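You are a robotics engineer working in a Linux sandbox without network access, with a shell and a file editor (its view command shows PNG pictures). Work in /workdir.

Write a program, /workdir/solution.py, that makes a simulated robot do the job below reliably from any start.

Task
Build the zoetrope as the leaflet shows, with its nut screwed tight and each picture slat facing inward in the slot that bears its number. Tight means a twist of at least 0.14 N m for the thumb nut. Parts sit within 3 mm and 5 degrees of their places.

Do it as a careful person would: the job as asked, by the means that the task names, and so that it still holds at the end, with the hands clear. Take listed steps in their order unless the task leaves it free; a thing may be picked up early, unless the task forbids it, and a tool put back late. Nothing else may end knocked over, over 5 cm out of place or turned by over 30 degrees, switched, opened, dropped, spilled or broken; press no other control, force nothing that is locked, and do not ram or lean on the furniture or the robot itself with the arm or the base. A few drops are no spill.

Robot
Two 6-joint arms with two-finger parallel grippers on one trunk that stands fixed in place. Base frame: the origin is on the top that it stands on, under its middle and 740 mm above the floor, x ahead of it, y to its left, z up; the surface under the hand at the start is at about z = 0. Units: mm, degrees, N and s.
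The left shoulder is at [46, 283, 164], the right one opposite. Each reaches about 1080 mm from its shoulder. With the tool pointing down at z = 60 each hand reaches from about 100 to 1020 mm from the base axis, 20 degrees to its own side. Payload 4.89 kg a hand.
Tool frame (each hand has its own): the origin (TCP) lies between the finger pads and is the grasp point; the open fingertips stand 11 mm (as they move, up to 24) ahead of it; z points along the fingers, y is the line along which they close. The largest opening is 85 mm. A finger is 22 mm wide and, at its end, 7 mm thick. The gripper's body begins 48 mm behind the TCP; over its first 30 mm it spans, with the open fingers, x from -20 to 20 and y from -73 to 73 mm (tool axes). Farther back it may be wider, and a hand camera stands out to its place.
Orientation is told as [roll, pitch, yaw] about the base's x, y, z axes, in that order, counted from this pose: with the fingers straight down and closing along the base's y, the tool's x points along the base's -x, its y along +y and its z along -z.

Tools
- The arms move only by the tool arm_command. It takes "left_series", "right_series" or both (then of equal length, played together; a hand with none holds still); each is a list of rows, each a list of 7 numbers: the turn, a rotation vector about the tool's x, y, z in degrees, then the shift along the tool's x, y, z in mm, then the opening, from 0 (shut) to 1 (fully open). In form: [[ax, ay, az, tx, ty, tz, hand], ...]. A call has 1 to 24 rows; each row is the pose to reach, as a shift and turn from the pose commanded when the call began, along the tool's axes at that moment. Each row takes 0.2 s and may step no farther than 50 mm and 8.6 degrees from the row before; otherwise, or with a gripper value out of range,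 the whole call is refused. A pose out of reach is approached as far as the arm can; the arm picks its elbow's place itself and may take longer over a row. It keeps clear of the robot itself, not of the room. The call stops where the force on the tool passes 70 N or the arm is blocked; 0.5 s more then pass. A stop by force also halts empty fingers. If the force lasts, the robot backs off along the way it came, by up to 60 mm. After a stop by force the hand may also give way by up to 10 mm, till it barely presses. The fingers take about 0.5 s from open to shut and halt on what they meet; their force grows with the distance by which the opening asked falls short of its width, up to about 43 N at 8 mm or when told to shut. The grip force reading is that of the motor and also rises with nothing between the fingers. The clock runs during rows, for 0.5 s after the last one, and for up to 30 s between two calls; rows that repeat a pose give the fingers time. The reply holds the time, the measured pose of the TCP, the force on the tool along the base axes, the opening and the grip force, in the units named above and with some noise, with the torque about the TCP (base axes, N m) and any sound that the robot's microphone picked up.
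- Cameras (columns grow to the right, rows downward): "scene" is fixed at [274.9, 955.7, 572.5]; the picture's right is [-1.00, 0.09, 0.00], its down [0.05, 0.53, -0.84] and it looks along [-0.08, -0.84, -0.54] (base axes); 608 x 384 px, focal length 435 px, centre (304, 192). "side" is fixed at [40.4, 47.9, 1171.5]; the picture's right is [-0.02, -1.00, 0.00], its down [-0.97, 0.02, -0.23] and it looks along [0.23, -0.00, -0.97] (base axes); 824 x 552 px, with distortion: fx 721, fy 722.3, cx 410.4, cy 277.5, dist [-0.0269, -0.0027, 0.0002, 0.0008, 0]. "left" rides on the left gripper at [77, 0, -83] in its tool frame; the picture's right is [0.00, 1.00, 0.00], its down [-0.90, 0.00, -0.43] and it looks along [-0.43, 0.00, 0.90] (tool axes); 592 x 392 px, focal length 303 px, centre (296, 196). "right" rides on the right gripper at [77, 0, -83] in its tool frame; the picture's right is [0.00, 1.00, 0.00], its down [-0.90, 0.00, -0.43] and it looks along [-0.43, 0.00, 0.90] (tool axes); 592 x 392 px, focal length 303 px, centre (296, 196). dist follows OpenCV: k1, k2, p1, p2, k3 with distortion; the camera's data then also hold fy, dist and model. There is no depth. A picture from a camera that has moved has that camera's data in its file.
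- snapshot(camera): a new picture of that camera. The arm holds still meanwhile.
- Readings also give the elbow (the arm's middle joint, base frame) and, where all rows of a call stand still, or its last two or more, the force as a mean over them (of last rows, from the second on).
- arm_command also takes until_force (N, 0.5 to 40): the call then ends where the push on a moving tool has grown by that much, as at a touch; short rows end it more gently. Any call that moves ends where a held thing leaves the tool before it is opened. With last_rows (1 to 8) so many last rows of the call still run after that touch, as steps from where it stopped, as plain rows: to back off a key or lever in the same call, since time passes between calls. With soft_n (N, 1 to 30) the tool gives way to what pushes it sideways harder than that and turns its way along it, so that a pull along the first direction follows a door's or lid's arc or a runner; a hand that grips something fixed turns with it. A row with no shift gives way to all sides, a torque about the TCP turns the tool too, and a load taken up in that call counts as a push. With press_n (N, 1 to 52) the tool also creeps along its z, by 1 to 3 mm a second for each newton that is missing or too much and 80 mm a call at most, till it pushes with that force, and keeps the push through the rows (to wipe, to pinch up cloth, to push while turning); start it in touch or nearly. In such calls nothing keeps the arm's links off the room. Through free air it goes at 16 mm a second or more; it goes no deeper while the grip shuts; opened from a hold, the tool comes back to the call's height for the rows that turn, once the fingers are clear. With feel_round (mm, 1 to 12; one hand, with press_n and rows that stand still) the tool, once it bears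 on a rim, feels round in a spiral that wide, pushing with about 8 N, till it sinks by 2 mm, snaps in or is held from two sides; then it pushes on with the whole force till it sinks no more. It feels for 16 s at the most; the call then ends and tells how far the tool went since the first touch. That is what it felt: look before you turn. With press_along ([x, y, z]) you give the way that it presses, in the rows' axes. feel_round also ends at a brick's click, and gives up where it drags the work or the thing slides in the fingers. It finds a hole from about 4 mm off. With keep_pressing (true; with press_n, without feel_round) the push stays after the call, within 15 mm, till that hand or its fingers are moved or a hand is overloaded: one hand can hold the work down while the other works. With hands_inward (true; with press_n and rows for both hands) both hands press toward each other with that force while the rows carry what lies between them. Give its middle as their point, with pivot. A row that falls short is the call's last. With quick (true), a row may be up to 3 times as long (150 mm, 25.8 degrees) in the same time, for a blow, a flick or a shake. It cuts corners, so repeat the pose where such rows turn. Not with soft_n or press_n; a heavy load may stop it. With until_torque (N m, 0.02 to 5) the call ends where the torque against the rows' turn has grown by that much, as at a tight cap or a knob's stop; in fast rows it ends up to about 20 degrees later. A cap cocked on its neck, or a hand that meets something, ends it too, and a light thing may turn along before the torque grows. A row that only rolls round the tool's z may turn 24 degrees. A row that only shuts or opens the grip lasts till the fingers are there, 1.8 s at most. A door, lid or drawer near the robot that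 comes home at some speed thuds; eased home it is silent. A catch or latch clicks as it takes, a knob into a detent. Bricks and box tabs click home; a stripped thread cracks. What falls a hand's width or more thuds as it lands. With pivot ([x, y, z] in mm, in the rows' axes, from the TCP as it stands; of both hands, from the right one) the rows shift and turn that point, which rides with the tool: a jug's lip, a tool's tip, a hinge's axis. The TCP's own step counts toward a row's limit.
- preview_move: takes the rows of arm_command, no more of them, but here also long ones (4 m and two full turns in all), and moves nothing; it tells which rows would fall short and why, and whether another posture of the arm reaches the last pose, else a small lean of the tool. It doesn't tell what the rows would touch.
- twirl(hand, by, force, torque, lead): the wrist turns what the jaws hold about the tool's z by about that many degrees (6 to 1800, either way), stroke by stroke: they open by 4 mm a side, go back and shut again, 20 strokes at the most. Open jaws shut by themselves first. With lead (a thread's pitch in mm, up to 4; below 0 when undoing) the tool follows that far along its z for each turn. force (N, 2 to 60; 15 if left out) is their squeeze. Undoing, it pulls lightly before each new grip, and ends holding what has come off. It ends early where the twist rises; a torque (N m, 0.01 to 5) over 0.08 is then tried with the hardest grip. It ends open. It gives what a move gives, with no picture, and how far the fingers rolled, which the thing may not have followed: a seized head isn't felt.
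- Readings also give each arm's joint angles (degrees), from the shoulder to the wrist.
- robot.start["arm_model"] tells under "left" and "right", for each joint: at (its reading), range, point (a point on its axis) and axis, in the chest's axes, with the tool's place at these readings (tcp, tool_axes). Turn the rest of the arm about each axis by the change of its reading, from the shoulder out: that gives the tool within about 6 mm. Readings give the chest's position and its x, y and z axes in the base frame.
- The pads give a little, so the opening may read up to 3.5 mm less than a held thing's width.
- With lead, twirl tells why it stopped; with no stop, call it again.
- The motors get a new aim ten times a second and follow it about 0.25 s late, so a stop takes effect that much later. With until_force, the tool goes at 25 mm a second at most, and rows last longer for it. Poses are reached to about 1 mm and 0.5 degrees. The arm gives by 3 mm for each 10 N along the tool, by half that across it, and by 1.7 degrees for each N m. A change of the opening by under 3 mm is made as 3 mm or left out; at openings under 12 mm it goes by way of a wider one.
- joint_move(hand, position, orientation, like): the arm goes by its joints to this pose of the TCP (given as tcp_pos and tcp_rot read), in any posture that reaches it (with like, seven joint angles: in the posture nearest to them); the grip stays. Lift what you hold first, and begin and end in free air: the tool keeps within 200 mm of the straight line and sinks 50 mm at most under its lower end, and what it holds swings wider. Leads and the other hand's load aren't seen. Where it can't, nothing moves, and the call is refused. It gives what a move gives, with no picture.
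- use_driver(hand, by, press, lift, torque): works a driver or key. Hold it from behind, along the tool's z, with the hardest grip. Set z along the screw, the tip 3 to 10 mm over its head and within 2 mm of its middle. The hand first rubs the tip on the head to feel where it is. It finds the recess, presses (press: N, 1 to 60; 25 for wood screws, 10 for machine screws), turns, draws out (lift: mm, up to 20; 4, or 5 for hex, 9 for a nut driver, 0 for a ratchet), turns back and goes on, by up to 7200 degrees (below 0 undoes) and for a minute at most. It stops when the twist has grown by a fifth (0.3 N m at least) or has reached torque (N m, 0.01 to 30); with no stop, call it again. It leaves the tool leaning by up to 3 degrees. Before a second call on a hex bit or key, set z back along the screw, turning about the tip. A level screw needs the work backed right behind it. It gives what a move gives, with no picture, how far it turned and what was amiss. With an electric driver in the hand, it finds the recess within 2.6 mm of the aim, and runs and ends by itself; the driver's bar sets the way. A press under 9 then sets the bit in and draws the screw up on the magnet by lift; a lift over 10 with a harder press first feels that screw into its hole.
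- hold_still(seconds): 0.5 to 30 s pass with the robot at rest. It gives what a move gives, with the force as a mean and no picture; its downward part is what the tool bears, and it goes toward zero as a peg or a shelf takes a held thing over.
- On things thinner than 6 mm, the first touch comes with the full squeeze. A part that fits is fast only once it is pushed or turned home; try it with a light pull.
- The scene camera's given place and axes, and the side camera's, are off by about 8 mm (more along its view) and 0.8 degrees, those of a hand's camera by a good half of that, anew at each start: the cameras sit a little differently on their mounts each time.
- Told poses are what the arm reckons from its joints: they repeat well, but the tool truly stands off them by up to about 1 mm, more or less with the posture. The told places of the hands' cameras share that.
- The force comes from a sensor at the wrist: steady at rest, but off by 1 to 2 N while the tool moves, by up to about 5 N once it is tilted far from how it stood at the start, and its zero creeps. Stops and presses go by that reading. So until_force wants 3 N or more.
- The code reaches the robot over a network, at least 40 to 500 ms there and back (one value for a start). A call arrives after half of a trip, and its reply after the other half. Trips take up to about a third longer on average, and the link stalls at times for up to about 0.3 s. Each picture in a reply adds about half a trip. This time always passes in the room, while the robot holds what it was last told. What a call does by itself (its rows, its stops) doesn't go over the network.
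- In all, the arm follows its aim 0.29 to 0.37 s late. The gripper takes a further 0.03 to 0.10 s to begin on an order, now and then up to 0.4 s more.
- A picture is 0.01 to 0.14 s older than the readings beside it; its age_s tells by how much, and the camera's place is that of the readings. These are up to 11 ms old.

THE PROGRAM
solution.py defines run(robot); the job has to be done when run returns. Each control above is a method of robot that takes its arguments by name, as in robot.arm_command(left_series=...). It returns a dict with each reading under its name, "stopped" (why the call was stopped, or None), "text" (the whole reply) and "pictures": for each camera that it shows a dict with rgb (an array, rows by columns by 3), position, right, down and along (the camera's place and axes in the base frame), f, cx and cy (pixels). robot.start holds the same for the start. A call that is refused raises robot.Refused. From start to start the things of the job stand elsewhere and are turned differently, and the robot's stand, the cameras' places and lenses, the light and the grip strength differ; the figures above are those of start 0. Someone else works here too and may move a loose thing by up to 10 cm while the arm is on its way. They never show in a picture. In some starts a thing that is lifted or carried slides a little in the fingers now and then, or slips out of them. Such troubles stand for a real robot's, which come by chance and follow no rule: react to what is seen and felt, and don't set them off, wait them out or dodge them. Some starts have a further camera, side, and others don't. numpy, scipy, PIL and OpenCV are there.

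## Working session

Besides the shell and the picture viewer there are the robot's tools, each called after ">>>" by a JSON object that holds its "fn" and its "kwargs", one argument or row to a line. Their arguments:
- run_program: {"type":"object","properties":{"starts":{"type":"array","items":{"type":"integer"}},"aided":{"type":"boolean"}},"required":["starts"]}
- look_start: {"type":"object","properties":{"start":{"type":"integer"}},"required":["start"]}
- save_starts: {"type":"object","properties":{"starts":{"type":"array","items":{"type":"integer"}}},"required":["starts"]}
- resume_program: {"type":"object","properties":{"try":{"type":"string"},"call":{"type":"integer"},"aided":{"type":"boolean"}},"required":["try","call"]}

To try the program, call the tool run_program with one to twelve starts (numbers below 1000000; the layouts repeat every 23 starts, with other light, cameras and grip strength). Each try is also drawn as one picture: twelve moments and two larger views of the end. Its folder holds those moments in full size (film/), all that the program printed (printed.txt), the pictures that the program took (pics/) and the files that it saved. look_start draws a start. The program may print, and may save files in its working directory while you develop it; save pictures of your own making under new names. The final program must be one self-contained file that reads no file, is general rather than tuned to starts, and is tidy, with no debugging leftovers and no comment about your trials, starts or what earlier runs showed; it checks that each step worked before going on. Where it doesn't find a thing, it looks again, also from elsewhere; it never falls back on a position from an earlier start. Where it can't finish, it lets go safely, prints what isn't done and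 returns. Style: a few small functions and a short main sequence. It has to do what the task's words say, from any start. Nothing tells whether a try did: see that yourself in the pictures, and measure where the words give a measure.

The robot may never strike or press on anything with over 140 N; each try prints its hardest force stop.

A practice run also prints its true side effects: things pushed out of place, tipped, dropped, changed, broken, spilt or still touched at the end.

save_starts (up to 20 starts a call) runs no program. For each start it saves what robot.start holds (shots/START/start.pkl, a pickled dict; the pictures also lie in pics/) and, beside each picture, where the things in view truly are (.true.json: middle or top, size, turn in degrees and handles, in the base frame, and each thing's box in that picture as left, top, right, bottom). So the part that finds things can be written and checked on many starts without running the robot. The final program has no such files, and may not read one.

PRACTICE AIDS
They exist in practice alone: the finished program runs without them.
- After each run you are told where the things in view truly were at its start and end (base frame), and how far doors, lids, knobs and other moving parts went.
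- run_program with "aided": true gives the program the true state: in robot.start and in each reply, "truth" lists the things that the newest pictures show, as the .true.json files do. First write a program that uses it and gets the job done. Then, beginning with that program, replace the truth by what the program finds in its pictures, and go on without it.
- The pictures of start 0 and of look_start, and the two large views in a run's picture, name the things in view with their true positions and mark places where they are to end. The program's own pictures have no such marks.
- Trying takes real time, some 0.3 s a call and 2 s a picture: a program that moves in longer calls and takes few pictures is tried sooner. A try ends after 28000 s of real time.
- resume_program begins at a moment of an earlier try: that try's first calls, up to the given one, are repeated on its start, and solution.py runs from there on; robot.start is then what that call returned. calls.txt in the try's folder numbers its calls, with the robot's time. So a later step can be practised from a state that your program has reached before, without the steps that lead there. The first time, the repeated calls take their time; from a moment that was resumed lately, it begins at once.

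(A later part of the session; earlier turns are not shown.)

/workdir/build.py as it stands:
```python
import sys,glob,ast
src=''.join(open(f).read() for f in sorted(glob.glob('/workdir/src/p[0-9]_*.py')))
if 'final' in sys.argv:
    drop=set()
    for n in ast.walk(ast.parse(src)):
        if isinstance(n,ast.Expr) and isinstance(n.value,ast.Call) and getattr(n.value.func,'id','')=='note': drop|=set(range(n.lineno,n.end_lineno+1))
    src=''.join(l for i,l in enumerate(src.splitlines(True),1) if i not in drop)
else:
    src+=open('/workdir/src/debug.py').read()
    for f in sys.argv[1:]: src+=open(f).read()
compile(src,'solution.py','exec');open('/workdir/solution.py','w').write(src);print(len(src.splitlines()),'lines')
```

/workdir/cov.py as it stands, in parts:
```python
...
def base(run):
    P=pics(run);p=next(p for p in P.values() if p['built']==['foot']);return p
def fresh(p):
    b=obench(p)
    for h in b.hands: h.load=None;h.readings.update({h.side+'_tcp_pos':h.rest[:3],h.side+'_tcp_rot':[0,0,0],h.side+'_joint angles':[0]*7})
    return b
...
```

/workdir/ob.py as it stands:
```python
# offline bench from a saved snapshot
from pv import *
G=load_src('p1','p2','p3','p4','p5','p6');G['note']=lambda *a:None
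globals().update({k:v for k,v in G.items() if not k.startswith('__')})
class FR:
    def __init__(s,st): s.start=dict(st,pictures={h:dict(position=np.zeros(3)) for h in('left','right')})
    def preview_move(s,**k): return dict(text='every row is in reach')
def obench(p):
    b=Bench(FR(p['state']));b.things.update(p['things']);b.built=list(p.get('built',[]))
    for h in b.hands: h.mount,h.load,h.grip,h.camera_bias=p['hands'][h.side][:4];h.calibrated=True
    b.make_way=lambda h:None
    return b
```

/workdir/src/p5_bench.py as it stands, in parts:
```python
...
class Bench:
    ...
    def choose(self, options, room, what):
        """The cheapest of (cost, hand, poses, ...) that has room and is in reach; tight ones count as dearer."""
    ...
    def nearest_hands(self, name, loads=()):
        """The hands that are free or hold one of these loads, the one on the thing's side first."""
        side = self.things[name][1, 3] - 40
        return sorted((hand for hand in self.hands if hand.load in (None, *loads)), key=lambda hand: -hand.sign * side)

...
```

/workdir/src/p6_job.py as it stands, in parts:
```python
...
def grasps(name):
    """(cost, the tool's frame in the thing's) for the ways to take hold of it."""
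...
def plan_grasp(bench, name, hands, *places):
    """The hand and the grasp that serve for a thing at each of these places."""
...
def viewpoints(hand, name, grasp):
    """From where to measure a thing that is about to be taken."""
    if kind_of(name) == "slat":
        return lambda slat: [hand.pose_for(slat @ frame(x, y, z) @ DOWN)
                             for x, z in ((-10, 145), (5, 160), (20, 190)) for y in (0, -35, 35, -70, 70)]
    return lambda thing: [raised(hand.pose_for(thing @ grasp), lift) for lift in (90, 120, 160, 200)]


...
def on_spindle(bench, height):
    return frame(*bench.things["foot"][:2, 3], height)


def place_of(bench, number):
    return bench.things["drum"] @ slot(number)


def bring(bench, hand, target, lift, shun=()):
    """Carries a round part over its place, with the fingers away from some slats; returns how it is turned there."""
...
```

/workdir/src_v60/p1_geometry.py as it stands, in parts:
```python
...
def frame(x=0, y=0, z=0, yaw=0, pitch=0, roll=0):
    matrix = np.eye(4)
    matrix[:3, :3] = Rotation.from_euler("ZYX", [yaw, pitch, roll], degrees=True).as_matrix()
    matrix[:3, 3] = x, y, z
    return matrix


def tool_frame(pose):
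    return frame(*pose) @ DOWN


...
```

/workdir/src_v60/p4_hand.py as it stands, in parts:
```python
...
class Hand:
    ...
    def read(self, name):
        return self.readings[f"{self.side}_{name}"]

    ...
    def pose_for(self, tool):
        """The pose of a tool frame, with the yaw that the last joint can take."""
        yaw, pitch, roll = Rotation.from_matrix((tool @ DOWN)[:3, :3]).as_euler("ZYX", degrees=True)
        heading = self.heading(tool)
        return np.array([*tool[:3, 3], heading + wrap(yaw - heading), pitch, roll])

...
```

>>> {"fn": "resume_program", "kwargs": {
  "try": "064_start213",
  "call": 134,
  "aided": false
}}

```text
start 213: the program ran to its end; ended at 533 s after 173 calls; force stops 0; side effects: none; picture: runs/065_start213/film.png
truly, at the start (base frame, mm): zoetrope foot middle [296.0, 66.0, 50.0], turned -72.0 degrees; steel collar middle [128.0, 89.0, 7.0], turned -79.0 degrees; slotted drum middle [276.0, 429.0, 13.0], turned -94.0 degrees; picture slat middle [265.0, -96.0, 53.0], turned -90.0 degrees; picture slat middle [170.0, 216.0, 53.0], turned -90.0 degrees; picture slat middle [360.0, 216.0, 53.0], turned -90.0 degrees; picture slat middle [170.0, -96.0, 53.0], turned -90.0 degrees; picture slat middle [265.0, 216.0, 53.0], turned -90.0 degrees; picture slat middle [360.0, -96.0, 53.0], turned -90.0 degrees; picture slat middle [170.0, 280.0, 53.0], turned -90.0 degrees; picture slat middle [265.0, -160.0, 53.0], turned -90.0 degrees; picture slat middle [360.0, -160.0, 53.0], turned -90.0 degrees; picture slat middle [265.0, 280.0, 53.0], turned -90.0 degrees; picture slat middle [170.0, -160.0, 53.0], turned -90.0 degrees; picture slat middle [360.0, 280.0, 53.0], turned -90.0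 degrees; red hoop middle [317.0, -342.0, 10.0], turned -125.0 degrees
truly, at the end (base frame, mm): zoetrope foot middle [296.0, 65.0, 50.0], turned -72.0 degrees; steel collar middle [296.0, 65.0, 57.0], turned -78.0 degrees; slotted drum middle [296.0, 65.0, 77.0], turned -90.0 degrees; picture slat middle [265.0, -96.0, 53.0], turned -90.0 degrees; picture slat middle [170.0, 216.0, 53.0], turned -90.0 degrees; picture slat middle [360.0, 216.0, 53.0], turned -90.0 degrees; picture slat middle [170.0, -96.0, 53.0], turned -90.0 degrees; picture slat middle [265.0, 216.0, 53.0], turned -90.0 degrees; picture slat middle [360.0, -96.0, 53.0], turned -90.0 degrees; picture slat middle [170.0, 280.0, 53.0], turned -90.0 degrees; picture slat middle [265.0, -160.0, 53.0], turned -90.0 degrees; picture slat middle [360.0, -160.0, 53.0], turned -90.0 degrees; picture slat middle [265.0, 280.0, 53.0], turned -90.0 degrees; picture slat middle [170.0, -160.0, 53.0], turned -90.0 degrees; picture slat middle [360.0, 280.0, 53.0], turned -90.0 degrees; red hoop middle [317.0, -342.0, 10.0], turned -125.0 degrees
None None
```

```bash
cd /workdir; grep -v "65.9\]\]\|get a view\|pic " runs/065_start213/log.txt | cut -c1-170 | grep -v "^.*reply arm_command \[head pan, tilt: \[6.4, 65.9\] stopped in row . (.* hand): the force" | head -60
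```

```text
177 #7 spot nut right <[156.0 -52.9 0.00 0.00 0.00 0.00]> 0.96
177 #9 chose take the nut right [156.0 -52.9 24.5 -45.0 0.00 0.00] cost 35.2 room 2.50
183 #15 measure nut right <[154.9 -53.0 0.00 0.00 0.00 0.00]> support 0.66 moved 1.13
190 #21 feel right [0.63 0.46 0.50 0.10 -0.30 0.00] [0.00 -0.30 0.30] None
190 #21 before closing [155.5 -52.5 25.0 -44.9 -0.30 0.00] [0.00 -0.30 0.30]
191 #22 closed nut 29.1 21.2 [-0.40 -0.40 1.00]
193 #27 chose put it down right [400.3 10.0 25.1 0.00 0.00 0.00] cost 18.9 room 12.1
202 #32 feel right [-0.35 -0.30 0.30 -0.10 0.40 -0.10] [0.00 0.00 0.60] None
205 #36 chose take the nut right [400.0 10.0 24.5 30.0 0.00 0.00] cost 0.55 room 12.2
208 #42 measure nut right <[398.0 9.39 0.00 45.0 0.00 0.00]> support 0.53 moved 2.07
214 #47 feel right [0.18 -0.19 0.50 0.20 -0.20 0.30] [0.00 -0.40 0.80] None
214 #47 before closing [398.2 9.20 25.0 30.2 -0.20 0.30] [0.00 -0.40 0.80]
215 #48 closed nut 29.1 20.7 [0.20 -0.30 1.10]
217 #53 preview right hand would fall short: row 6 (row 6: the arm would meet the robot's body; short by 93.0 mm and 0.0 degrees; another posture of the arm reaches the l
217 #53 unreachable right [[480.1 -350.0 25.3 -0.00 0.00 0.00] [496.3 -350.0 23.7 -0.00 50.0 0.00] [466.3 -350.0 26.3 0.00 -40.0 0.00]]
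217 #55 chose put it down right [460.0 -450.1 25.3 -90.0 0.00 0.00] cost 40.0 room 14.8
238 #59 feel right [-0.20 0.76 0.10 -0.10 -0.10 -0.20] [0.20 0.20 -0.10] None
249 #64 feel right [-0.12 0.55 0.93 0.10 0.00 -0.20] [0.00 -1.80 3.20] stopped in row 6 (right hand): the force on the tool changed by as much as was asked; the commanded
261 #69 feel right [0.08 -0.45 0.23 0.30 -0.20 -0.10] [0.10 -1.70 2.70] None
263 #73 chose take the nut right [460.0 -450.0 24.5 -30.0 0.00 0.00] cost 0.48 room 55.0
269 #79 measure nut right <[459.0 -449.2 0.00 -75.0 0.00 0.00]> support 0.56 moved 1.24
274 #84 feel right [-0.14 0.02 -0.10 0.10 -0.20 0.10] [0.10 0.00 0.80] None
274 #84 before closing [458.9 -449.2 24.4 -29.9 -0.20 0.10] [0.10 0.00 0.80]
276 #85 closed nut 28.8 21.0 [-0.10 0.40 0.80]
277 #90 chose put it down right [400.0 10.00 24.5 0.00 0.00 0.00] cost 19.5 room 11.8
286 #94 feel right [-0.36 0.10 0.40 0.30 0.10 0.00] [-0.20 0.10 1.70] None
288 #98 chose take the nut right [400.0 10.0 24.5 30.0 0.00 0.00] cost 0.55 room 12.2
292 #104 measure nut right <[399.4 9.69 0.00 -45.0 0.00 0.00]> support 0.59 moved 0.70
297 #109 feel right [0.43 0.51 -0.30 -0.10 -0.10 0.10] [-0.10 0.10 0.90] None
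297 #109 before closing [399.8 10.2 24.2 29.9 -0.10 0.10] [-0.10 0.10 0.90]
299 #110 closed nut 28.8 20.3 [-0.20 -0.10 0.90]
311 #123 measure foot left <[296.2 65.6 0.00 0.00 0.00 0.00]> support 0.95 moved 0.81
311 #124 preview left hand would fall short: row 2, 3, 4 (row 2: the arm would meet the robot's body; short by 107.0 mm and 33.0 degrees; no clear posture reaches the las
311 #124 unreachable left [[273.5 431.1 33.0 105.0 35.0 0.00]]
311 #125 preview left hand would fall short: row 2, 3, 4 (row 2: the arm would meet the robot's body; short by 123.0 mm and 42.0 degrees; no clear posture reaches the las
311 #125 unreachable left [[272.1 430.5 33.0 120.0 35.0 0.00]]
311 #126 preview left hand would fall short: row 2, 3, 4, 5 (row 2: the arm would meet the robot's body; short by 5.0 mm and 2.0 degrees; no clear posture reaches the las
311 #126 unreachable left [[270.9 429.6 33.0 135.0 35.0 0.00]]
311 #128 chose take the drum left [280.1 422.6 33.0 -30.0 35.0 0.00] cost 5.19 room 15.6
317 #134 measure drum left <[275.5 428.6 0.00 -3.96 0.00 0.00]> support 1.00 moved 3.16
322 #139 feel left [-0.28 0.36 0.30 0.06 -0.20 -0.10] [0.60 1.00 -0.70] None
322 #139 before closing [280.1 425.7 33.3 -33.9 34.8 -0.10] [0.60 1.00 -0.70]
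324 #140 closed drum 28.2 21.2 [0.90 0.40 -0.90]
325 #145 chose put the drum on left [301.2 62.7 97.1 -30.0 35.0 0.00] cost 0.74 room 39.7
331 #149 grip drum <[-14.2 -0.00 30.4 144.8 29.8 160.7]> seen <[-14.5 -0.44 30.0 145.0 29.9 161.2]> 0.97
335 #151 feel left [-0.20 0.09 0.38 -0.09 -0.02 0.16] [1.20 0.80 -3.60] stopped in row 5 (left hand): the force on the tool changed by as much as was asked; the commanded
335 #151 lower drum [0 0] short 0.38
336 #152 feel left [-0.10 0.00 4.10 0.10 0.00 0.00] [1.40 0.40 -3.70] stopped in row 1 (left hand): the force on the tool changed by as much as was asked; the commanded p
344 #160 chose put the nut on right [296.6 65.6 122.3 -0.00 0.00 0.00] cost 2.53 room 92.6
349 #164 measure drum right <[295.9 66.8 64.0 0.25 0.00 0.00]> support 0.90 moved 1.19
352 #166 feel right [-0.09 -0.51 6.70 0.30 0.10 0.00] [0.20 -0.70 0.60] stopped in row 2 (right hand): the force on the tool changed by as much as was asked; the commande
358 #167 reply arm_command [the right tool went since the first touch: [-0.1, -0.1, -0.4] head pan, tilt: [6.4, 65.9] stopped in row 3 (right hand): it sank and bears aga
358 #167 nut felt [0 0] [-0.19 -0.51 0.30 0.30 -0.10 0.20]
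409 #168 reply twirl [head pan, tilt: [6.4, 65.9] fingers rolled: 720.0 strokes: 6]
409 #168 twirl [-0.90 -0.50 -2.70 -0.00 -0.60 -0.30] None
460 #169 reply twirl [head pan, tilt: [6.4, 65.9] fingers rolled: 720.0 strokes: 6]
460 #169 twirl [-0.80 -0.30 -4.50 0.10 -0.90 -1.00] None
519 #170 reply twirl [head pan, tilt: [6.4, 65.9] fingers rolled: 677.0 strokes: 7 stopped: the twist at the wrist rose to the torque asked for]
519 #170 twirl [-1.00 -1.10 -8.40 65.0 0.10 -0.70] the twist at the wrist rose to the torque asked for
530 #171 reply twirl [head pan, tilt: [6.4, 65.9] fingers rolled: 1.0 strokes: 2 stopped: the twist at the wrist rose to the torque asked for]
```

```bash
cd /workdir; export OMP_NUM_THREADS=1; python3 - <<'E'
import glob,re,numpy as np
n=0
for f in sorted(glob.glob('runs/*/log.txt')):
    t=open(f).read(); out=[]
    if 'STEP the collar' not in t: continue
    n+=1
    t=t.split('slipped')[0]
    for name in ('foot','collar','nut','hoop','drum'):
        tt=t if name in('foot','hoop') else t.split('closed '+name)[0]
        if name=='hoop': tt=t.split('closed hoop')[0]
        ps=[np.array(m.split()[:2],float) for m,s in re.findall(r'(?:measure|spot) %s \w+ <\[(.*?)\]> (?:support )?([\d.]+)'%name,tt) if float(s)>.5]
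        if len(ps)>1 and np.linalg.norm(ps[0]-ps[-1])>20: out.append(f'{name} {ps[0].round()}->{ps[-1].round()}')
    if out: print(f.split('/')[1],out)
print(n)
E
```

```text
017_start9 ['foot [310.  46.]->[373.  34.]']
023_start46 ['nut [148. -36.]->[159. -18.]']
035_start116 ['foot [290.  60.]->[356.  46.]']
035_start121 ['foot [300.  80.]->[247.  23.]']
064_start212 ['foot [330.  80.]->[407.  92.]']
123
```

```bash
cd /workdir; export OMP_NUM_THREADS=1; cat > fc.py <<'E'
from cov import *
import time
for s,mid in ((184,60),(186,110)):
  p=base(f'050_start{s}')
  for x in ((210,300,400) if mid==60 else (250,350,450)):
    for dy in (-42,0,42):
        b=fresh(p);b.travel=lambda *a:0;b.things['foot']=frame(x,mid+dy);bad=[]
        b.things['collar']=on_spindle(b,50);b.things.pop('nut');b.built+=['collar']
        h=b.left;h.load='drum';h.grip=inv(grasps('drum')[2][1])
        try: bring(b,h,on_spindle(b,64),55)
        except Trouble: bad.append('drum')
        h.load=None;b.things['drum']=on_spindle(b,64)@frame(yaw=-10);b.built+=['drum']
        for n in (10,11,12,1,2,3,4,5,6,7,8,9):
            try:
                h,g=plan_grasp(b,n,b.nearest_hands(n),b.things[n],place_of(b,n))
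                b.choose([(0,h,[h.pose_for(tool_frame(v))]) for v in viewpoints(h,n,g)(b.things[n])],b.clearance,'view')
            except Trouble: bad.append(n)
            b.things[n]=place_of(b,n);b.built.append(n)
        h=b.right;h.load='hoop';h.grip=inv(grasps('hoop')[0][1])
        try: bring(b,h,on_spindle(b,149),35)
        except Trouble: bad.append('hoop')
        print(s%23,x,dy,bad,flush=True)
E
timeout 500 python3 fc.py; python3 build.py
```

```text
0 210 -42 []
0 210 0 []
0 210 42 []
0 300 -42 []
0 300 0 []
0 300 42 []
0 400 -42 []
0 400 0 []
0 400 42 []
2 250 -42 []
2 250 0 []
2 250 42 []
2 350 -42 []
2 350 0 []
2 350 42 []
2 450 -42 []
2 450 0 []
2 450 42 []
1630 lines
```

>>> {"fn": "run_program", "kwargs": {
  "starts": [212,215,218,253,254,255,256,257,258,259,260,261],
  "aided": false
}}

```text
start 212: the program ran to its end; ended at 1527 s after 1003 calls; force stops 0; side effects: none; picture: runs/066_start212/film.png
truly, at the start (base frame, mm): zoetrope foot middle [331.0, 78.0, 50.0], turned -99.0 degrees; steel collar middle [140.0, 112.0, 7.0], turned -86.0 degrees; slotted drum middle [421.0, 515.0, 13.0], turned -94.0 degrees; picture slat middle [315.0, -46.0, 53.0], turned -90.0 degrees; picture slat middle [220.0, 266.0, 53.0], turned -90.0 degrees; picture slat middle [410.0, 266.0, 53.0], turned -90.0 degrees; picture slat middle [220.0, -46.0, 53.0], turned -90.0 degrees; picture slat middle [315.0, 266.0, 53.0], turned -90.0 degrees; picture slat middle [410.0, -46.0, 53.0], turned -90.0 degrees; picture slat middle [220.0, 330.0, 53.0], turned -90.0 degrees; picture slat middle [315.0, -110.0, 53.0], turned -90.0 degrees; picture slat middle [410.0, -110.0, 53.0], turned -90.0 degrees; picture slat middle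 [315.0, 330.0, 53.0], turned -90.0 degrees; picture slat middle [220.0, -110.0, 53.0], turned -90.0 degrees; picture slat middle [410.0, 330.0, 53.0], turned -90.0 degrees; red hoop middle [237.0, -264.0, 10.0], turned -101.0 degrees
truly, at the end (base frame, mm): zoetrope foot middle [331.0, 78.0, 50.0], turned -99.0 degrees; steel collar middle [331.0, 78.0, 57.0], turned -89.0 degrees; slotted drum middle [331.0, 77.0, 77.0], turned -90.0 degrees; picture slat middle [417.0, 78.0, 118.0], turned -90.0 degrees; picture slat middle [407.0, 35.0, 118.0], turned -119.0 degrees; picture slat middle [375.0, 3.0, 118.0], turned -150.0 degrees; picture slat middle [332.0, -9.0, 118.0], turned -180.0 degrees; picture slat middle [289.0, 2.0, 118.0], turned 151.0 degrees; picture slat middle [257.0, 34.0, 118.0], turned 121.0 degrees; picture slat middle [245.0, 77.0, 118.0], turned 90.0 degrees; picture slat middle [256.0, 119.0, 118.0], turned 60.0 degrees; picture slat middle [288.0, 151.0, 118.0], turned 31.0 degrees; picture slat middle [331.0, 163.0, 118.0], turned 0.0 degrees; picture slat middle [374.0, 152.0, 118.0], turned -30.0 degrees; picture slat middle [406.0, 120.0, 118.0], turned -60.0 degrees; red hoop middle [332.0, 78.0, 159.0], turned -101.0 degrees

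start 215: the program ran to its end; ended at 1057 s after 872 calls; force stops 0; side effects: none; picture: runs/066_start215/film.png
truly, at the start (base frame, mm): zoetrope foot middle [354.0, 140.0, 50.0], turned -103.0 degrees; steel collar middle [183.0, 82.0, 7.0], turned -92.0 degrees; slotted drum middle [275.0, 514.0, 13.0], turned -106.0 degrees; picture slat middle [315.0, -46.0, 53.0], turned -90.0 degrees; picture slat middle [220.0, 266.0, 53.0], turned -90.0 degrees; picture slat middle [410.0, 266.0, 53.0], turned -90.0 degrees; picture slat middle [220.0, -46.0, 53.0], turned -90.0 degrees; picture slat middle [315.0, 266.0, 53.0], turned -90.0 degrees; picture slat middle [410.0, -46.0, 53.0], turned -90.0 degrees; picture slat middle [220.0, 330.0, 53.0], turned -90.0 degrees; picture slat middle [315.0, -110.0, 53.0], turned -90.0 degrees; picture slat middle [410.0, -110.0, 53.0], turned -90.0 degrees; picture slat middle [315.0, 330.0, 53.0], turned -90.0 degrees; picture slat middle [220.0, -110.0, 53.0], turned -90.0 degrees; picture slat middle [410.0, 330.0, 53.0], turned -90.0 degrees; red hoop middle [318.0, -291.0, 10.0], turned -101.0 degrees
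truly, at the end (base frame, mm): zoetrope foot middle [353.0, 139.0, 50.0], turned -103.0 degrees; steel collar middle [354.0, 139.0, 57.0], turned -91.0 degrees; slotted drum middle [353.0, 139.0, 77.0], turned -104.0 degrees; picture slat middle [436.0, 119.0, 118.0], turned -104.0 degrees; picture slat middle [415.0, 80.0, 118.0], turned -133.0 degrees; picture slat middle [378.0, 57.0, 118.0], turned -164.0 degrees; picture slat middle [333.0, 56.0, 118.0], turned 166.0 degrees; picture slat middle [294.0, 77.0, 118.0], turned 136.0 degrees; picture slat middle [271.0, 114.0, 118.0], turned 106.0 degrees; picture slat middle [270.0, 159.0, 118.0], turned 76.0 degrees; picture slat middle [291.0, 199.0, 118.0], turned 46.0 degrees; picture slat middle [329.0, 222.0, 118.0], turned 16.0 degrees; picture slat middle [373.0, 222.0, 118.0], turned -14.0 degrees; picture slat middle [413.0, 201.0, 118.0], turned -44.0 degrees; picture slat middle [436.0, 163.0, 118.0], turned -74.0 degrees; red hoop middle [352.0, 139.0, 159.0], turned -99.0 degrees

start 218: the program ran to its end; ended at 1096 s after 963 calls; force stops 0; side effects: none; picture: runs/066_start218/film.png
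truly, at the start (base frame, mm): zoetrope foot middle [362.0, 127.0, 50.0], turned -114.0 degrees; steel collar middle [166.0, 101.0, 7.0], turned -119.0 degrees; slotted drum middle [363.0, 516.0, 13.0], turned -78.0 degrees; picture slat middle [315.0, -46.0, 53.0], turned -90.0 degrees; picture slat middle [220.0, 266.0, 53.0], turned -90.0 degrees; picture slat middle [410.0, 266.0, 53.0], turned -90.0 degrees; picture slat middle [220.0, -46.0, 53.0], turned -90.0 degrees; picture slat middle [315.0, 266.0, 53.0], turned -90.0 degrees; picture slat middle [410.0, -46.0, 53.0], turned -90.0 degrees; picture slat middle [220.0, 330.0, 53.0], turned -90.0 degrees; picture slat middle [315.0, -110.0, 53.0], turned -90.0 degrees; picture slat middle [410.0, -110.0, 53.0], turned -90.0 degrees; picture slat middle [315.0, 330.0, 53.0], turned -90.0 degrees; picture slat middle [220.0, -110.0, 53.0], turned -90.0 degrees; picture slat middle [410.0, 330.0, 53.0], turned -90.0 degrees; red hoop middle [234.0, -305.0, 10.0], turned -98.0 degrees
truly, at the end (base frame, mm): zoetrope foot middle [362.0, 126.0, 50.0], turned -114.0 degrees; slotted drum middle [362.0, 126.0, 77.0], turned -57.0 degrees; picture slat middle [434.0, 173.0, 118.0], turned -57.0 degrees; picture slat middle [448.0, 130.0, 118.0], turned -87.0 degrees; picture slat middle [439.0, 87.0, 118.0], turned -117.0 degrees; picture slat middle [408.0, 54.0, 118.0], turned -147.0 degrees; picture slat middle [366.0, 40.0, 118.0], turned -177.0 degrees; picture slat middle [322.0, 50.0, 118.0], turned 153.0 degrees; picture slat middle [290.0, 80.0, 118.0], turned 123.0 degrees; picture slat middle [276.0, 122.0, 118.0], turned 93.0 degrees; picture slat middle [285.0, 165.0, 118.0], turned 62.0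 degrees; picture slat middle [315.0, 198.0, 118.0], turned 33.0 degrees; picture slat middle [358.0, 212.0, 118.0], turned 3.0 degrees; picture slat middle [401.0, 203.0, 118.0], turned -27.0 degrees; red hoop middle [362.0, 126.0, 159.0], turned -98.0 degrees; thumb nut middle [362.0, 126.0, 100.0], turned 22.0 degrees

start 253: the program ran to its end; ended at 1330 s after 924 calls; force stops 0; side effects: none; picture: runs/066_start253/film.png
truly, at the start (base frame, mm): zoetrope foot middle [294.0, 30.0, 50.0], turned -105.0 degrees; steel collar middle [145.0, 112.0, 7.0], turned -75.0 degrees; slotted drum middle [313.0, 429.0, 13.0], turned -96.0 degrees; picture slat middle [265.0, -96.0, 53.0], turned -90.0 degrees; picture slat middle [170.0, 216.0, 53.0], turned -90.0 degrees; picture slat middle [360.0, 216.0, 53.0], turned -90.0 degrees; picture slat middle [170.0, -96.0, 53.0], turned -90.0 degrees; picture slat middle [265.0, 216.0, 53.0], turned -90.0 degrees; picture slat middle [360.0, -96.0, 53.0], turned -90.0 degrees; picture slat middle [170.0, 280.0, 53.0], turned -90.0 degrees; picture slat middle [265.0, -160.0, 53.0], turned -90.0 degrees; picture slat middle [360.0, -160.0, 53.0], turned -90.0 degrees; picture slat middle [265.0, 280.0, 53.0], turned -90.0 degrees; picture slat middle [170.0, -160.0, 53.0], turned -90.0 degrees; picture slat middle [360.0, 280.0, 53.0], turned -90.0 degrees; red hoop middle [286.0, -341.0, 10.0], turned -62.0 degrees
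truly, at the end (base frame, mm): zoetrope foot middle [294.0, 29.0, 50.0], turned -105.0 degrees; steel collar middle [294.0, 30.0, 57.0], turned -75.0 degrees; slotted drum middle [294.0, 29.0, 77.0], turned -105.0 degrees; picture slat middle [377.0, 6.0, 118.0], turned -105.0 degrees; picture slat middle [355.0, -32.0, 118.0], turned -136.0 degrees; picture slat middle [316.0, -55.0, 118.0], turned -165.0 degrees; picture slat middle [271.0, -54.0, 118.0], turned 165.0 degrees; picture slat middle [232.0, -32.0, 118.0], turned 134.0 degrees; picture slat middle [211.0, 7.0, 118.0], turned 105.0 degrees; picture slat middle [211.0, 52.0, 118.0], turned 75.0 degrees; picture slat middle [234.0, 90.0, 118.0], turned 45.0 degrees; picture slat middle [273.0, 113.0, 118.0], turned 15.0 degrees; picture slat middle [317.0, 112.0, 118.0], turned -16.0 degrees; picture slat middle [355.0, 89.0, 118.0], turned -45.0 degrees; picture slat middle [378.0, 50.0, 118.0], turned -75.0 degrees; red hoop middle [294.0, 28.0, 159.0], turned -63.0 degrees

start 254: the program ran to its end; ended at 573 s after 1253 calls; force stops 0; side effects: none; picture: runs/066_start254/film.png
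truly, at the start (base frame, mm): zoetrope foot middle [293.0, 63.0, 50.0], turned -102.0 degrees; steel collar middle [106.0, 98.0, 7.0], turned -120.0 degrees; slotted drum middle [257.0, 464.0, 13.0], turned -120.0 degrees; picture slat middle [265.0, -96.0, 53.0], turned -90.0 degrees; picture slat middle [170.0, 216.0, 53.0], turned -90.0 degrees; picture slat middle [360.0, 216.0, 53.0], turned -90.0 degrees; picture slat middle [170.0, -96.0, 53.0], turned -90.0 degrees; picture slat middle [265.0, 216.0, 53.0], turned -90.0 degrees; picture slat middle [360.0, -96.0, 53.0], turned -90.0 degrees; picture slat middle [170.0, 280.0, 53.0], turned -90.0 degrees; picture slat middle [265.0, -160.0, 53.0], turned -90.0 degrees; picture slat middle [360.0, -160.0, 53.0], turned -90.0 degrees; picture slat middle [265.0, 280.0, 53.0], turned -90.0 degrees; picture slat middle [170.0, -160.0, 53.0], turned -90.0 degrees; picture slat middle [360.0, 280.0, 53.0], turned -90.0 degrees; red hoop middle [266.0, -344.0, 10.0], turned -92.0 degrees
truly, at the end (base frame, mm): zoetrope foot middle [254.0, -434.0, 70.0], turned -107.0 degrees; steel collar middle [254.0, -433.0, 77.0], turned -127.0 degrees; slotted drum middle [254.0, -433.0, 97.0], turned -128.0 degrees; picture slat middle [265.0, -96.0, 53.0], turned -90.0 degrees; picture slat middle [170.0, 216.0, 53.0], turned -90.0 degrees; picture slat middle [360.0, 216.0, 53.0], turned -90.0 degrees; picture slat middle [170.0, -96.0, 53.0], turned -90.0 degrees; picture slat middle [265.0, 216.0, 53.0], turned -90.0 degrees; picture slat middle [360.0, -96.0, 53.0], turned -90.0 degrees; picture slat middle [170.0, 280.0, 53.0], turned -90.0 degrees; picture slat middle [265.0, -160.0, 53.0], turned -90.0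 degrees; picture slat middle [360.0, -160.0, 53.0], turned -90.0 degrees; picture slat middle [265.0, 280.0, 53.0], turned -90.0 degrees; picture slat middle [170.0, -160.0, 53.0], turned -90.0 degrees; picture slat middle [360.0, 280.0, 53.0], turned -90.0 degrees; red hoop middle [263.0, -347.0, 10.0], turned -91.0 degrees
Stopped because the nut can't be made out. Not done: the nut, tuning the cameras, slat 10, slat 11, slat 12, slat 1, slat 2, slat 3, slat 4, slat 5, slat 6, slat 7, slat 8, slat 9, the hoop, standing the slats upright

start 255: the program ran to its end; ended at 1076 s after 936 calls; force stops 0; side effects: none; picture: runs/066_start255/film.png
truly, at the start (base frame, mm): zoetrope foot middle [358.0, 108.0, 50.0], turned -90.0 degrees; steel collar middle [205.0, 120.0, 7.0], turned -103.0 degrees; slotted drum middle [275.0, 488.0, 13.0], turned -104.0 degrees; picture slat middle [315.0, -46.0, 53.0], turned -90.0 degrees; picture slat middle [220.0, 266.0, 53.0], turned -90.0 degrees; picture slat middle [410.0, 266.0, 53.0], turned -90.0 degrees; picture slat middle [220.0, -46.0, 53.0], turned -90.0 degrees; picture slat middle [315.0, 266.0, 53.0], turned -90.0 degrees; picture slat middle [410.0, -46.0, 53.0], turned -90.0 degrees; picture slat middle [220.0, 330.0, 53.0], turned -90.0 degrees; picture slat middle [315.0, -110.0, 53.0], turned -90.0 degrees; picture slat middle [410.0, -110.0, 53.0], turned -90.0 degrees; picture slat middle [315.0, 330.0, 53.0], turned -90.0 degrees; picture slat middle [220.0, -110.0, 53.0], turned -90.0 degrees; picture slat middle [410.0, 330.0, 53.0], turned -90.0 degrees; red hoop middle [231.0, -279.0, 10.0], turned -88.0 degrees
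truly, at the end (base frame, mm): zoetrope foot middle [358.0, 108.0, 50.0], turned -90.0 degrees; steel collar middle [358.0, 107.0, 57.0], turned -99.0 degrees; slotted drum middle [359.0, 108.0, 77.0], turned -104.0 degrees; picture slat middle [442.0, 87.0, 118.0], turned -104.0 degrees; picture slat middle [420.0, 47.0, 118.0], turned -134.0 degrees; picture slat middle [382.0, 25.0, 118.0], turned -164.0 degrees; picture slat middle [337.0, 24.0, 118.0], turned 166.0 degrees; picture slat middle [298.0, 46.0, 118.0], turned 136.0 degrees; picture slat middle [276.0, 84.0, 118.0], turned 106.0 degrees; picture slat middle [275.0, 128.0, 118.0], turned 76.0 degrees; picture slat middle [297.0, 168.0, 118.0], turned 46.0 degrees; picture slat middle [336.0, 190.0, 118.0], turned 16.0 degrees; picture slat middle [380.0, 191.0, 118.0], turned -14.0 degrees; picture slat middle [418.0, 168.0, 118.0], turned -44.0 degrees; picture slat middle [441.0, 131.0, 118.0], turned -74.0 degrees; red hoop middle [358.0, 107.0, 159.0], turned -86.0 degrees

start 256: the program ran to its end; ended at 1127 s after 1049 calls; force stops 0; side effects: none; picture: runs/066_start256/film.png
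truly, at the start (base frame, mm): zoetrope foot middle [322.0, 113.0, 50.0], turned -85.0 degrees; steel collar middle [191.0, 178.0, 7.0], turned -70.0 degrees; slotted drum middle [275.0, 469.0, 13.0], turned -88.0 degrees; picture slat middle [315.0, -46.0, 53.0], turned -90.0 degrees; picture slat middle [220.0, 266.0, 53.0], turned -90.0 degrees; picture slat middle [410.0, 266.0, 53.0], turned -90.0 degrees; picture slat middle [220.0, -46.0, 53.0], turned -90.0 degrees; picture slat middle [315.0, 266.0, 53.0], turned -90.0 degrees; picture slat middle [410.0, -46.0, 53.0], turned -90.0 degrees; picture slat middle [220.0, 330.0, 53.0], turned -90.0 degrees; picture slat middle [315.0, -110.0, 53.0], turned -90.0 degrees; picture slat middle [410.0, -110.0, 53.0], turned -90.0 degrees; picture slat middle [315.0, 330.0, 53.0], turned -90.0 degrees; picture slat middle [220.0, -110.0, 53.0], turned -90.0 degrees; picture slat middle [410.0, 330.0, 53.0], turned -90.0 degrees; red hoop middle [203.0, -257.0, 10.0], turned -89.0 degrees
truly, at the end (base frame, mm): zoetrope foot middle [322.0, 112.0, 50.0], turned -85.0 degrees; steel collar middle [322.0, 112.0, 57.0], turned -74.0 degrees; slotted drum middle [322.0, 112.0, 77.0], turned -90.0 degrees; picture slat middle [408.0, 112.0, 118.0], turned -90.0 degrees; picture slat middle [396.0, 69.0, 118.0], turned -120.0 degrees; picture slat middle [364.0, 37.0, 118.0], turned -150.0 degrees; picture slat middle [321.0, 26.0, 118.0], turned 180.0 degrees; picture slat middle [278.0, 38.0, 118.0], turned 150.0 degrees; picture slat middle [248.0, 70.0, 118.0], turned 120.0 degrees; picture slat middle [235.0, 113.0, 118.0], turned 90.0 degrees; picture slat middle [248.0, 155.0, 118.0], turned 60.0 degrees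; picture slat middle [279.0, 187.0, 118.0], turned 30.0 degrees; picture slat middle [323.0, 198.0, 118.0], turned 0.0 degrees; picture slat middle [366.0, 186.0, 118.0], turned -30.0 degrees; picture slat middle [396.0, 155.0, 118.0], turned -60.0 degrees; red hoop middle [321.0, 111.0, 159.0], turned -89.0 degrees

start 257: the program ran to its end; ended at 1149 s after 1020 calls; force stops 0; side effects: none; picture: runs/066_start257/film.png
truly, at the start (base frame, mm): zoetrope foot middle [342.0, 132.0, 50.0], turned -81.0 degrees; steel collar middle [164.0, 91.0, 7.0], turned -91.0 degrees; slotted drum middle [258.0, 490.0, 13.0], turned -96.0 degrees; picture slat middle [315.0, -46.0, 53.0], turned -90.0 degrees; picture slat middle [220.0, 266.0, 53.0], turned -90.0 degrees; picture slat middle [410.0, 266.0, 53.0], turned -90.0 degrees; picture slat middle [220.0, -46.0, 53.0], turned -90.0 degrees; picture slat middle [315.0, 266.0, 53.0], turned -90.0 degrees; picture slat middle [410.0, -46.0, 53.0], turned -90.0 degrees; picture slat middle [220.0, 330.0, 53.0], turned -90.0 degrees; picture slat middle [315.0, -110.0, 53.0], turned -90.0 degrees; picture slat middle [410.0, -110.0, 53.0], turned -90.0 degrees; picture slat middle [315.0, 330.0, 53.0], turned -90.0 degrees; picture slat middle [220.0, -110.0, 53.0], turned -90.0 degrees; picture slat middle [410.0, 330.0, 53.0], turned -90.0 degrees; red hoop middle [353.0, -303.0, 10.0], turned -102.0 degrees
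truly, at the end (base frame, mm): zoetrope foot middle [342.0, 131.0, 50.0], turned -81.0 degrees; steel collar middle [342.0, 131.0, 57.0], turned -90.0 degrees; slotted drum middle [342.0, 131.0, 77.0], turned -106.0 degrees; picture slat middle [423.0, 108.0, 118.0], turned -106.0 degrees; picture slat middle [401.0, 70.0, 118.0], turned -136.0 degrees; picture slat middle [363.0, 48.0, 118.0], turned -166.0 degrees; picture slat middle [318.0, 49.0, 118.0], turned 164.0 degrees; picture slat middle [280.0, 72.0, 118.0], turned 134.0 degrees; picture slat middle [258.0, 111.0, 118.0], turned 104.0 degrees; picture slat middle [259.0, 156.0, 118.0], turned 74.0 degrees; picture slat middle [282.0, 193.0, 118.0], turned 44.0 degrees; picture slat middle [322.0, 215.0, 118.0], turned 14.0 degrees; picture slat middle [366.0, 213.0, 118.0], turned -16.0 degrees; picture slat middle [404.0, 191.0, 118.0], turned -46.0 degrees; picture slat middle [425.0, 152.0, 118.0], turned -76.0 degrees; red hoop middle [342.0, 132.0, 159.0], turned -102.0 degrees

start 258: the program ran to its end; ended at 1112 s after 894 calls; force stops 0; side effects: none; picture: runs/066_start258/film.png
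truly, at the start (base frame, mm): zoetrope foot middle [331.0, 78.0, 50.0], turned -99.0 degrees; steel collar middle [140.0, 112.0, 7.0], turned -86.0 degrees; slotted drum middle [421.0, 515.0, 13.0], turned -94.0 degrees; picture slat middle [315.0, -46.0, 53.0], turned -90.0 degrees; picture slat middle [220.0, 266.0, 53.0], turned -90.0 degrees; picture slat middle [410.0, 266.0, 53.0], turned -90.0 degrees; picture slat middle [220.0, -46.0, 53.0], turned -90.0 degrees; picture slat middle [315.0, 266.0, 53.0], turned -90.0 degrees; picture slat middle [410.0, -46.0, 53.0], turned -90.0 degrees; picture slat middle [220.0, 330.0, 53.0], turned -90.0 degrees; picture slat middle [315.0, -110.0, 53.0], turned -90.0 degrees; picture slat middle [410.0, -110.0, 53.0], turned -90.0 degrees; picture slat middle [315.0, 330.0, 53.0], turned -90.0 degrees; picture slat middle [220.0, -110.0, 53.0], turned -90.0 degrees; picture slat middle [410.0, 330.0, 53.0], turned -90.0 degrees; red hoop middle [237.0, -264.0, 10.0], turned -101.0 degrees
truly, at the end (base frame, mm): zoetrope foot middle [331.0, 77.0, 50.0], turned -99.0 degrees; steel collar middle [331.0, 78.0, 57.0], turned -90.0 degrees; slotted drum middle [331.0, 78.0, 77.0], turned -92.0 degrees; picture slat middle [417.0, 75.0, 118.0], turned -92.0 degrees; picture slat middle [403.0, 33.0, 118.0], turned -122.0 degrees; picture slat middle [371.0, 2.0, 118.0], turned -152.0 degrees; picture slat middle [328.0, -8.0, 118.0], turned 178.0 degrees; picture slat middle [285.0, 5.0, 118.0], turned 148.0 degrees; picture slat middle [255.0, 38.0, 118.0], turned 118.0 degrees; picture slat middle [245.0, 81.0, 118.0], turned 88.0 degrees; picture slat middle [259.0, 123.0, 118.0], turned 58.0 degrees; picture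 slat middle [291.0, 153.0, 118.0], turned 28.0 degrees; picture slat middle [335.0, 164.0, 118.0], turned -2.0 degrees; picture slat middle [376.0, 150.0, 118.0], turned -32.0 degrees; picture slat middle [407.0, 118.0, 118.0], turned -62.0 degrees; red hoop middle [331.0, 77.0, 159.0], turned -100.0 degrees

start 259: the program ran to its end; ended at 1142 s after 1027 calls; force stops 0; side effects: none; picture: runs/066_start259/film.png
truly, at the start (base frame, mm): zoetrope foot middle [296.0, 66.0, 50.0], turned -72.0 degrees; steel collar middle [128.0, 89.0, 7.0], turned -78.0 degrees; slotted drum middle [276.0, 429.0, 13.0], turned -94.0 degrees; picture slat middle [265.0, -96.0, 53.0], turned -90.0 degrees; picture slat middle [170.0, 216.0, 53.0], turned -90.0 degrees; picture slat middle [360.0, 216.0, 53.0], turned -90.0 degrees; picture slat middle [170.0, -96.0, 53.0], turned -90.0 degrees; picture slat middle [265.0, 216.0, 53.0], turned -90.0 degrees; picture slat middle [360.0, -96.0, 53.0], turned -90.0 degrees; picture slat middle [170.0, 280.0, 53.0], turned -90.0 degrees; picture slat middle [265.0, -160.0, 53.0], turned -90.0 degrees; picture slat middle [360.0, -160.0, 53.0], turned -90.0 degrees; picture slat middle [265.0, 280.0, 53.0], turned -90.0 degrees; picture slat middle [170.0, -160.0, 53.0], turned -90.0 degrees; picture slat middle [360.0, 280.0, 53.0], turned -90.0 degrees; red hoop middle [317.0, -342.0, 10.0], turned -125.0 degrees
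truly, at the end (base frame, mm): zoetrope foot middle [296.0, 65.0, 50.0], turned -72.0 degrees; steel collar middle [296.0, 65.0, 57.0], turned -79.0 degrees; slotted drum middle [295.0, 65.0, 77.0], turned -90.0 degrees; picture slat middle [381.0, 65.0, 118.0], turned -90.0 degrees; picture slat middle [370.0, 23.0, 118.0], turned -120.0 degrees; picture slat middle [339.0, -9.0, 118.0], turned -150.0 degrees; picture slat middle [295.0, -20.0, 118.0], turned 180.0 degrees; picture slat middle [252.0, -9.0, 118.0], turned 150.0 degrees; picture slat middle [221.0, 22.0, 118.0], turned 120.0 degrees; picture slat middle [210.0, 65.0, 118.0], turned 90.0 degrees; picture slat middle [222.0, 108.0, 118.0], turned 60.0 degrees; picture slat middle [252.0, 140.0, 118.0], turned 30.0 degrees; picture slat middle [295.0, 151.0, 118.0], turned 0.0 degrees; picture slat middle [338.0, 140.0, 118.0], turned -30.0 degrees; picture slat middle [370.0, 109.0, 118.0], turned -60.0 degrees; red hoop middle [295.0, 64.0, 159.0], turned -140.0 degrees

start 260: the program ran to its end; ended at 1099 s after 963 calls; force stops 0; side effects: none; picture: runs/066_start260/film.png
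truly, at the start (base frame, mm): zoetrope foot middle [337.0, 130.0, 50.0], turned -104.0 degrees; steel collar middle [165.0, 145.0, 7.0], turned -56.0 degrees; slotted drum middle [260.0, 462.0, 13.0], turned -90.0 degrees; picture slat middle [315.0, -46.0, 53.0], turned -90.0 degrees; picture slat middle [220.0, 266.0, 53.0], turned -90.0 degrees; picture slat middle [410.0, 266.0, 53.0], turned -90.0 degrees; picture slat middle [220.0, -46.0, 53.0], turned -90.0 degrees; picture slat middle [315.0, 266.0, 53.0], turned -90.0 degrees; picture slat middle [410.0, -46.0, 53.0], turned -90.0 degrees; picture slat middle [220.0, 330.0, 53.0], turned -90.0 degrees; picture slat middle [315.0, -110.0, 53.0], turned -90.0 degrees; picture slat middle [410.0, -110.0, 53.0], turned -90.0 degrees; picture slat middle [315.0, 330.0, 53.0], turned -90.0 degrees; picture slat middle [220.0, -110.0, 53.0], turned -90.0 degrees; picture slat middle [410.0, 330.0, 53.0], turned -90.0 degrees; red hoop middle [373.0, -289.0, 10.0], turned -125.0 degrees
truly, at the end (base frame, mm): zoetrope foot middle [265.0, 104.0, 50.0], turned -105.0 degrees; steel collar middle [266.0, 104.0, 57.0], turned -58.0 degrees; slotted drum middle [265.0, 104.0, 77.0], turned -90.0 degrees; picture slat middle [351.0, 104.0, 118.0], turned -90.0 degrees; picture slat middle [338.0, 61.0, 118.0], turned -120.0 degrees; picture slat middle [308.0, 30.0, 118.0], turned -150.0 degrees; picture slat middle [265.0, 18.0, 118.0], turned 180.0 degrees; picture slat middle [222.0, 29.0, 118.0], turned 150.0 degrees; picture slat middle [192.0, 61.0, 118.0], turned 120.0 degrees; picture slat middle [179.0, 105.0, 118.0], turned 90.0 degrees; picture slat middle [191.0, 146.0, 118.0], turned 59.0 degrees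; picture slat middle [222.0, 178.0, 118.0], turned 30.0 degrees; picture slat middle [265.0, 190.0, 118.0], turned 0.0 degrees; picture slat middle [307.0, 177.0, 118.0], turned -30.0 degrees; picture slat middle [340.0, 146.0, 118.0], turned -60.0 degrees; red hoop middle [265.0, 104.0, 159.0], turned -125.0 degrees

start 261: the program ran to its end; ended at 1245 s after 988 calls; force stops 0; side effects: none; picture: runs/066_start261/film.png
truly, at the start (base frame, mm): zoetrope foot middle [354.0, 140.0, 50.0], turned -103.0 degrees; steel collar middle [183.0, 82.0, 7.0], turned -92.0 degrees; slotted drum middle [275.0, 514.0, 13.0], turned -106.0 degrees; picture slat middle [315.0, -46.0, 53.0], turned -90.0 degrees; picture slat middle [220.0, 266.0, 53.0], turned -90.0 degrees; picture slat middle [410.0, 266.0, 53.0], turned -90.0 degrees; picture slat middle [220.0, -46.0, 53.0], turned -90.0 degrees; picture slat middle [315.0, 266.0, 53.0], turned -90.0 degrees; picture slat middle [410.0, -46.0, 53.0], turned -90.0 degrees; picture slat middle [220.0, 330.0, 53.0], turned -90.0 degrees; picture slat middle [315.0, -110.0, 53.0], turned -90.0 degrees; picture slat middle [410.0, -110.0, 53.0], turned -90.0 degrees; picture slat middle [315.0, 330.0, 53.0], turned -90.0 degrees; picture slat middle [220.0, -110.0, 53.0], turned -90.0 degrees; picture slat middle [410.0, 330.0, 53.0], turned -90.0 degrees; red hoop middle [318.0, -291.0, 10.0], turned -101.0 degrees
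truly, at the end (base frame, mm): zoetrope foot middle [353.0, 139.0, 50.0], turned -103.0 degrees; steel collar middle [354.0, 139.0, 57.0], turned -91.0 degrees; slotted drum middle [354.0, 139.0, 77.0], turned -106.0 degrees; picture slat middle [437.0, 115.0, 118.0], turned -106.0 degrees; picture slat middle [413.0, 77.0, 118.0], turned -136.0 degrees; picture slat middle [374.0, 56.0, 118.0], turned -166.0 degrees; picture slat middle [330.0, 58.0, 118.0], turned 164.0 degrees; picture slat middle [292.0, 80.0, 118.0], turned 134.0 degrees; picture slat middle [271.0, 119.0, 118.0], turned 104.0 degrees; picture slat middle [272.0, 163.0, 118.0], turned 74.0 degrees; picture slat middle [294.0, 202.0, 118.0], turned 44.0 degrees; picture slat middle [333.0, 223.0, 118.0], turned 14.0 degrees; picture slat middle [378.0, 221.0, 118.0], turned -16.0 degrees; picture slat middle [416.0, 199.0, 118.0], turned -46.0 degrees; picture slat middle [437.0, 159.0, 118.0], turned -76.0 degrees; red hoop middle [355.0, 139.0, 159.0], turned -100.0 degrees
```

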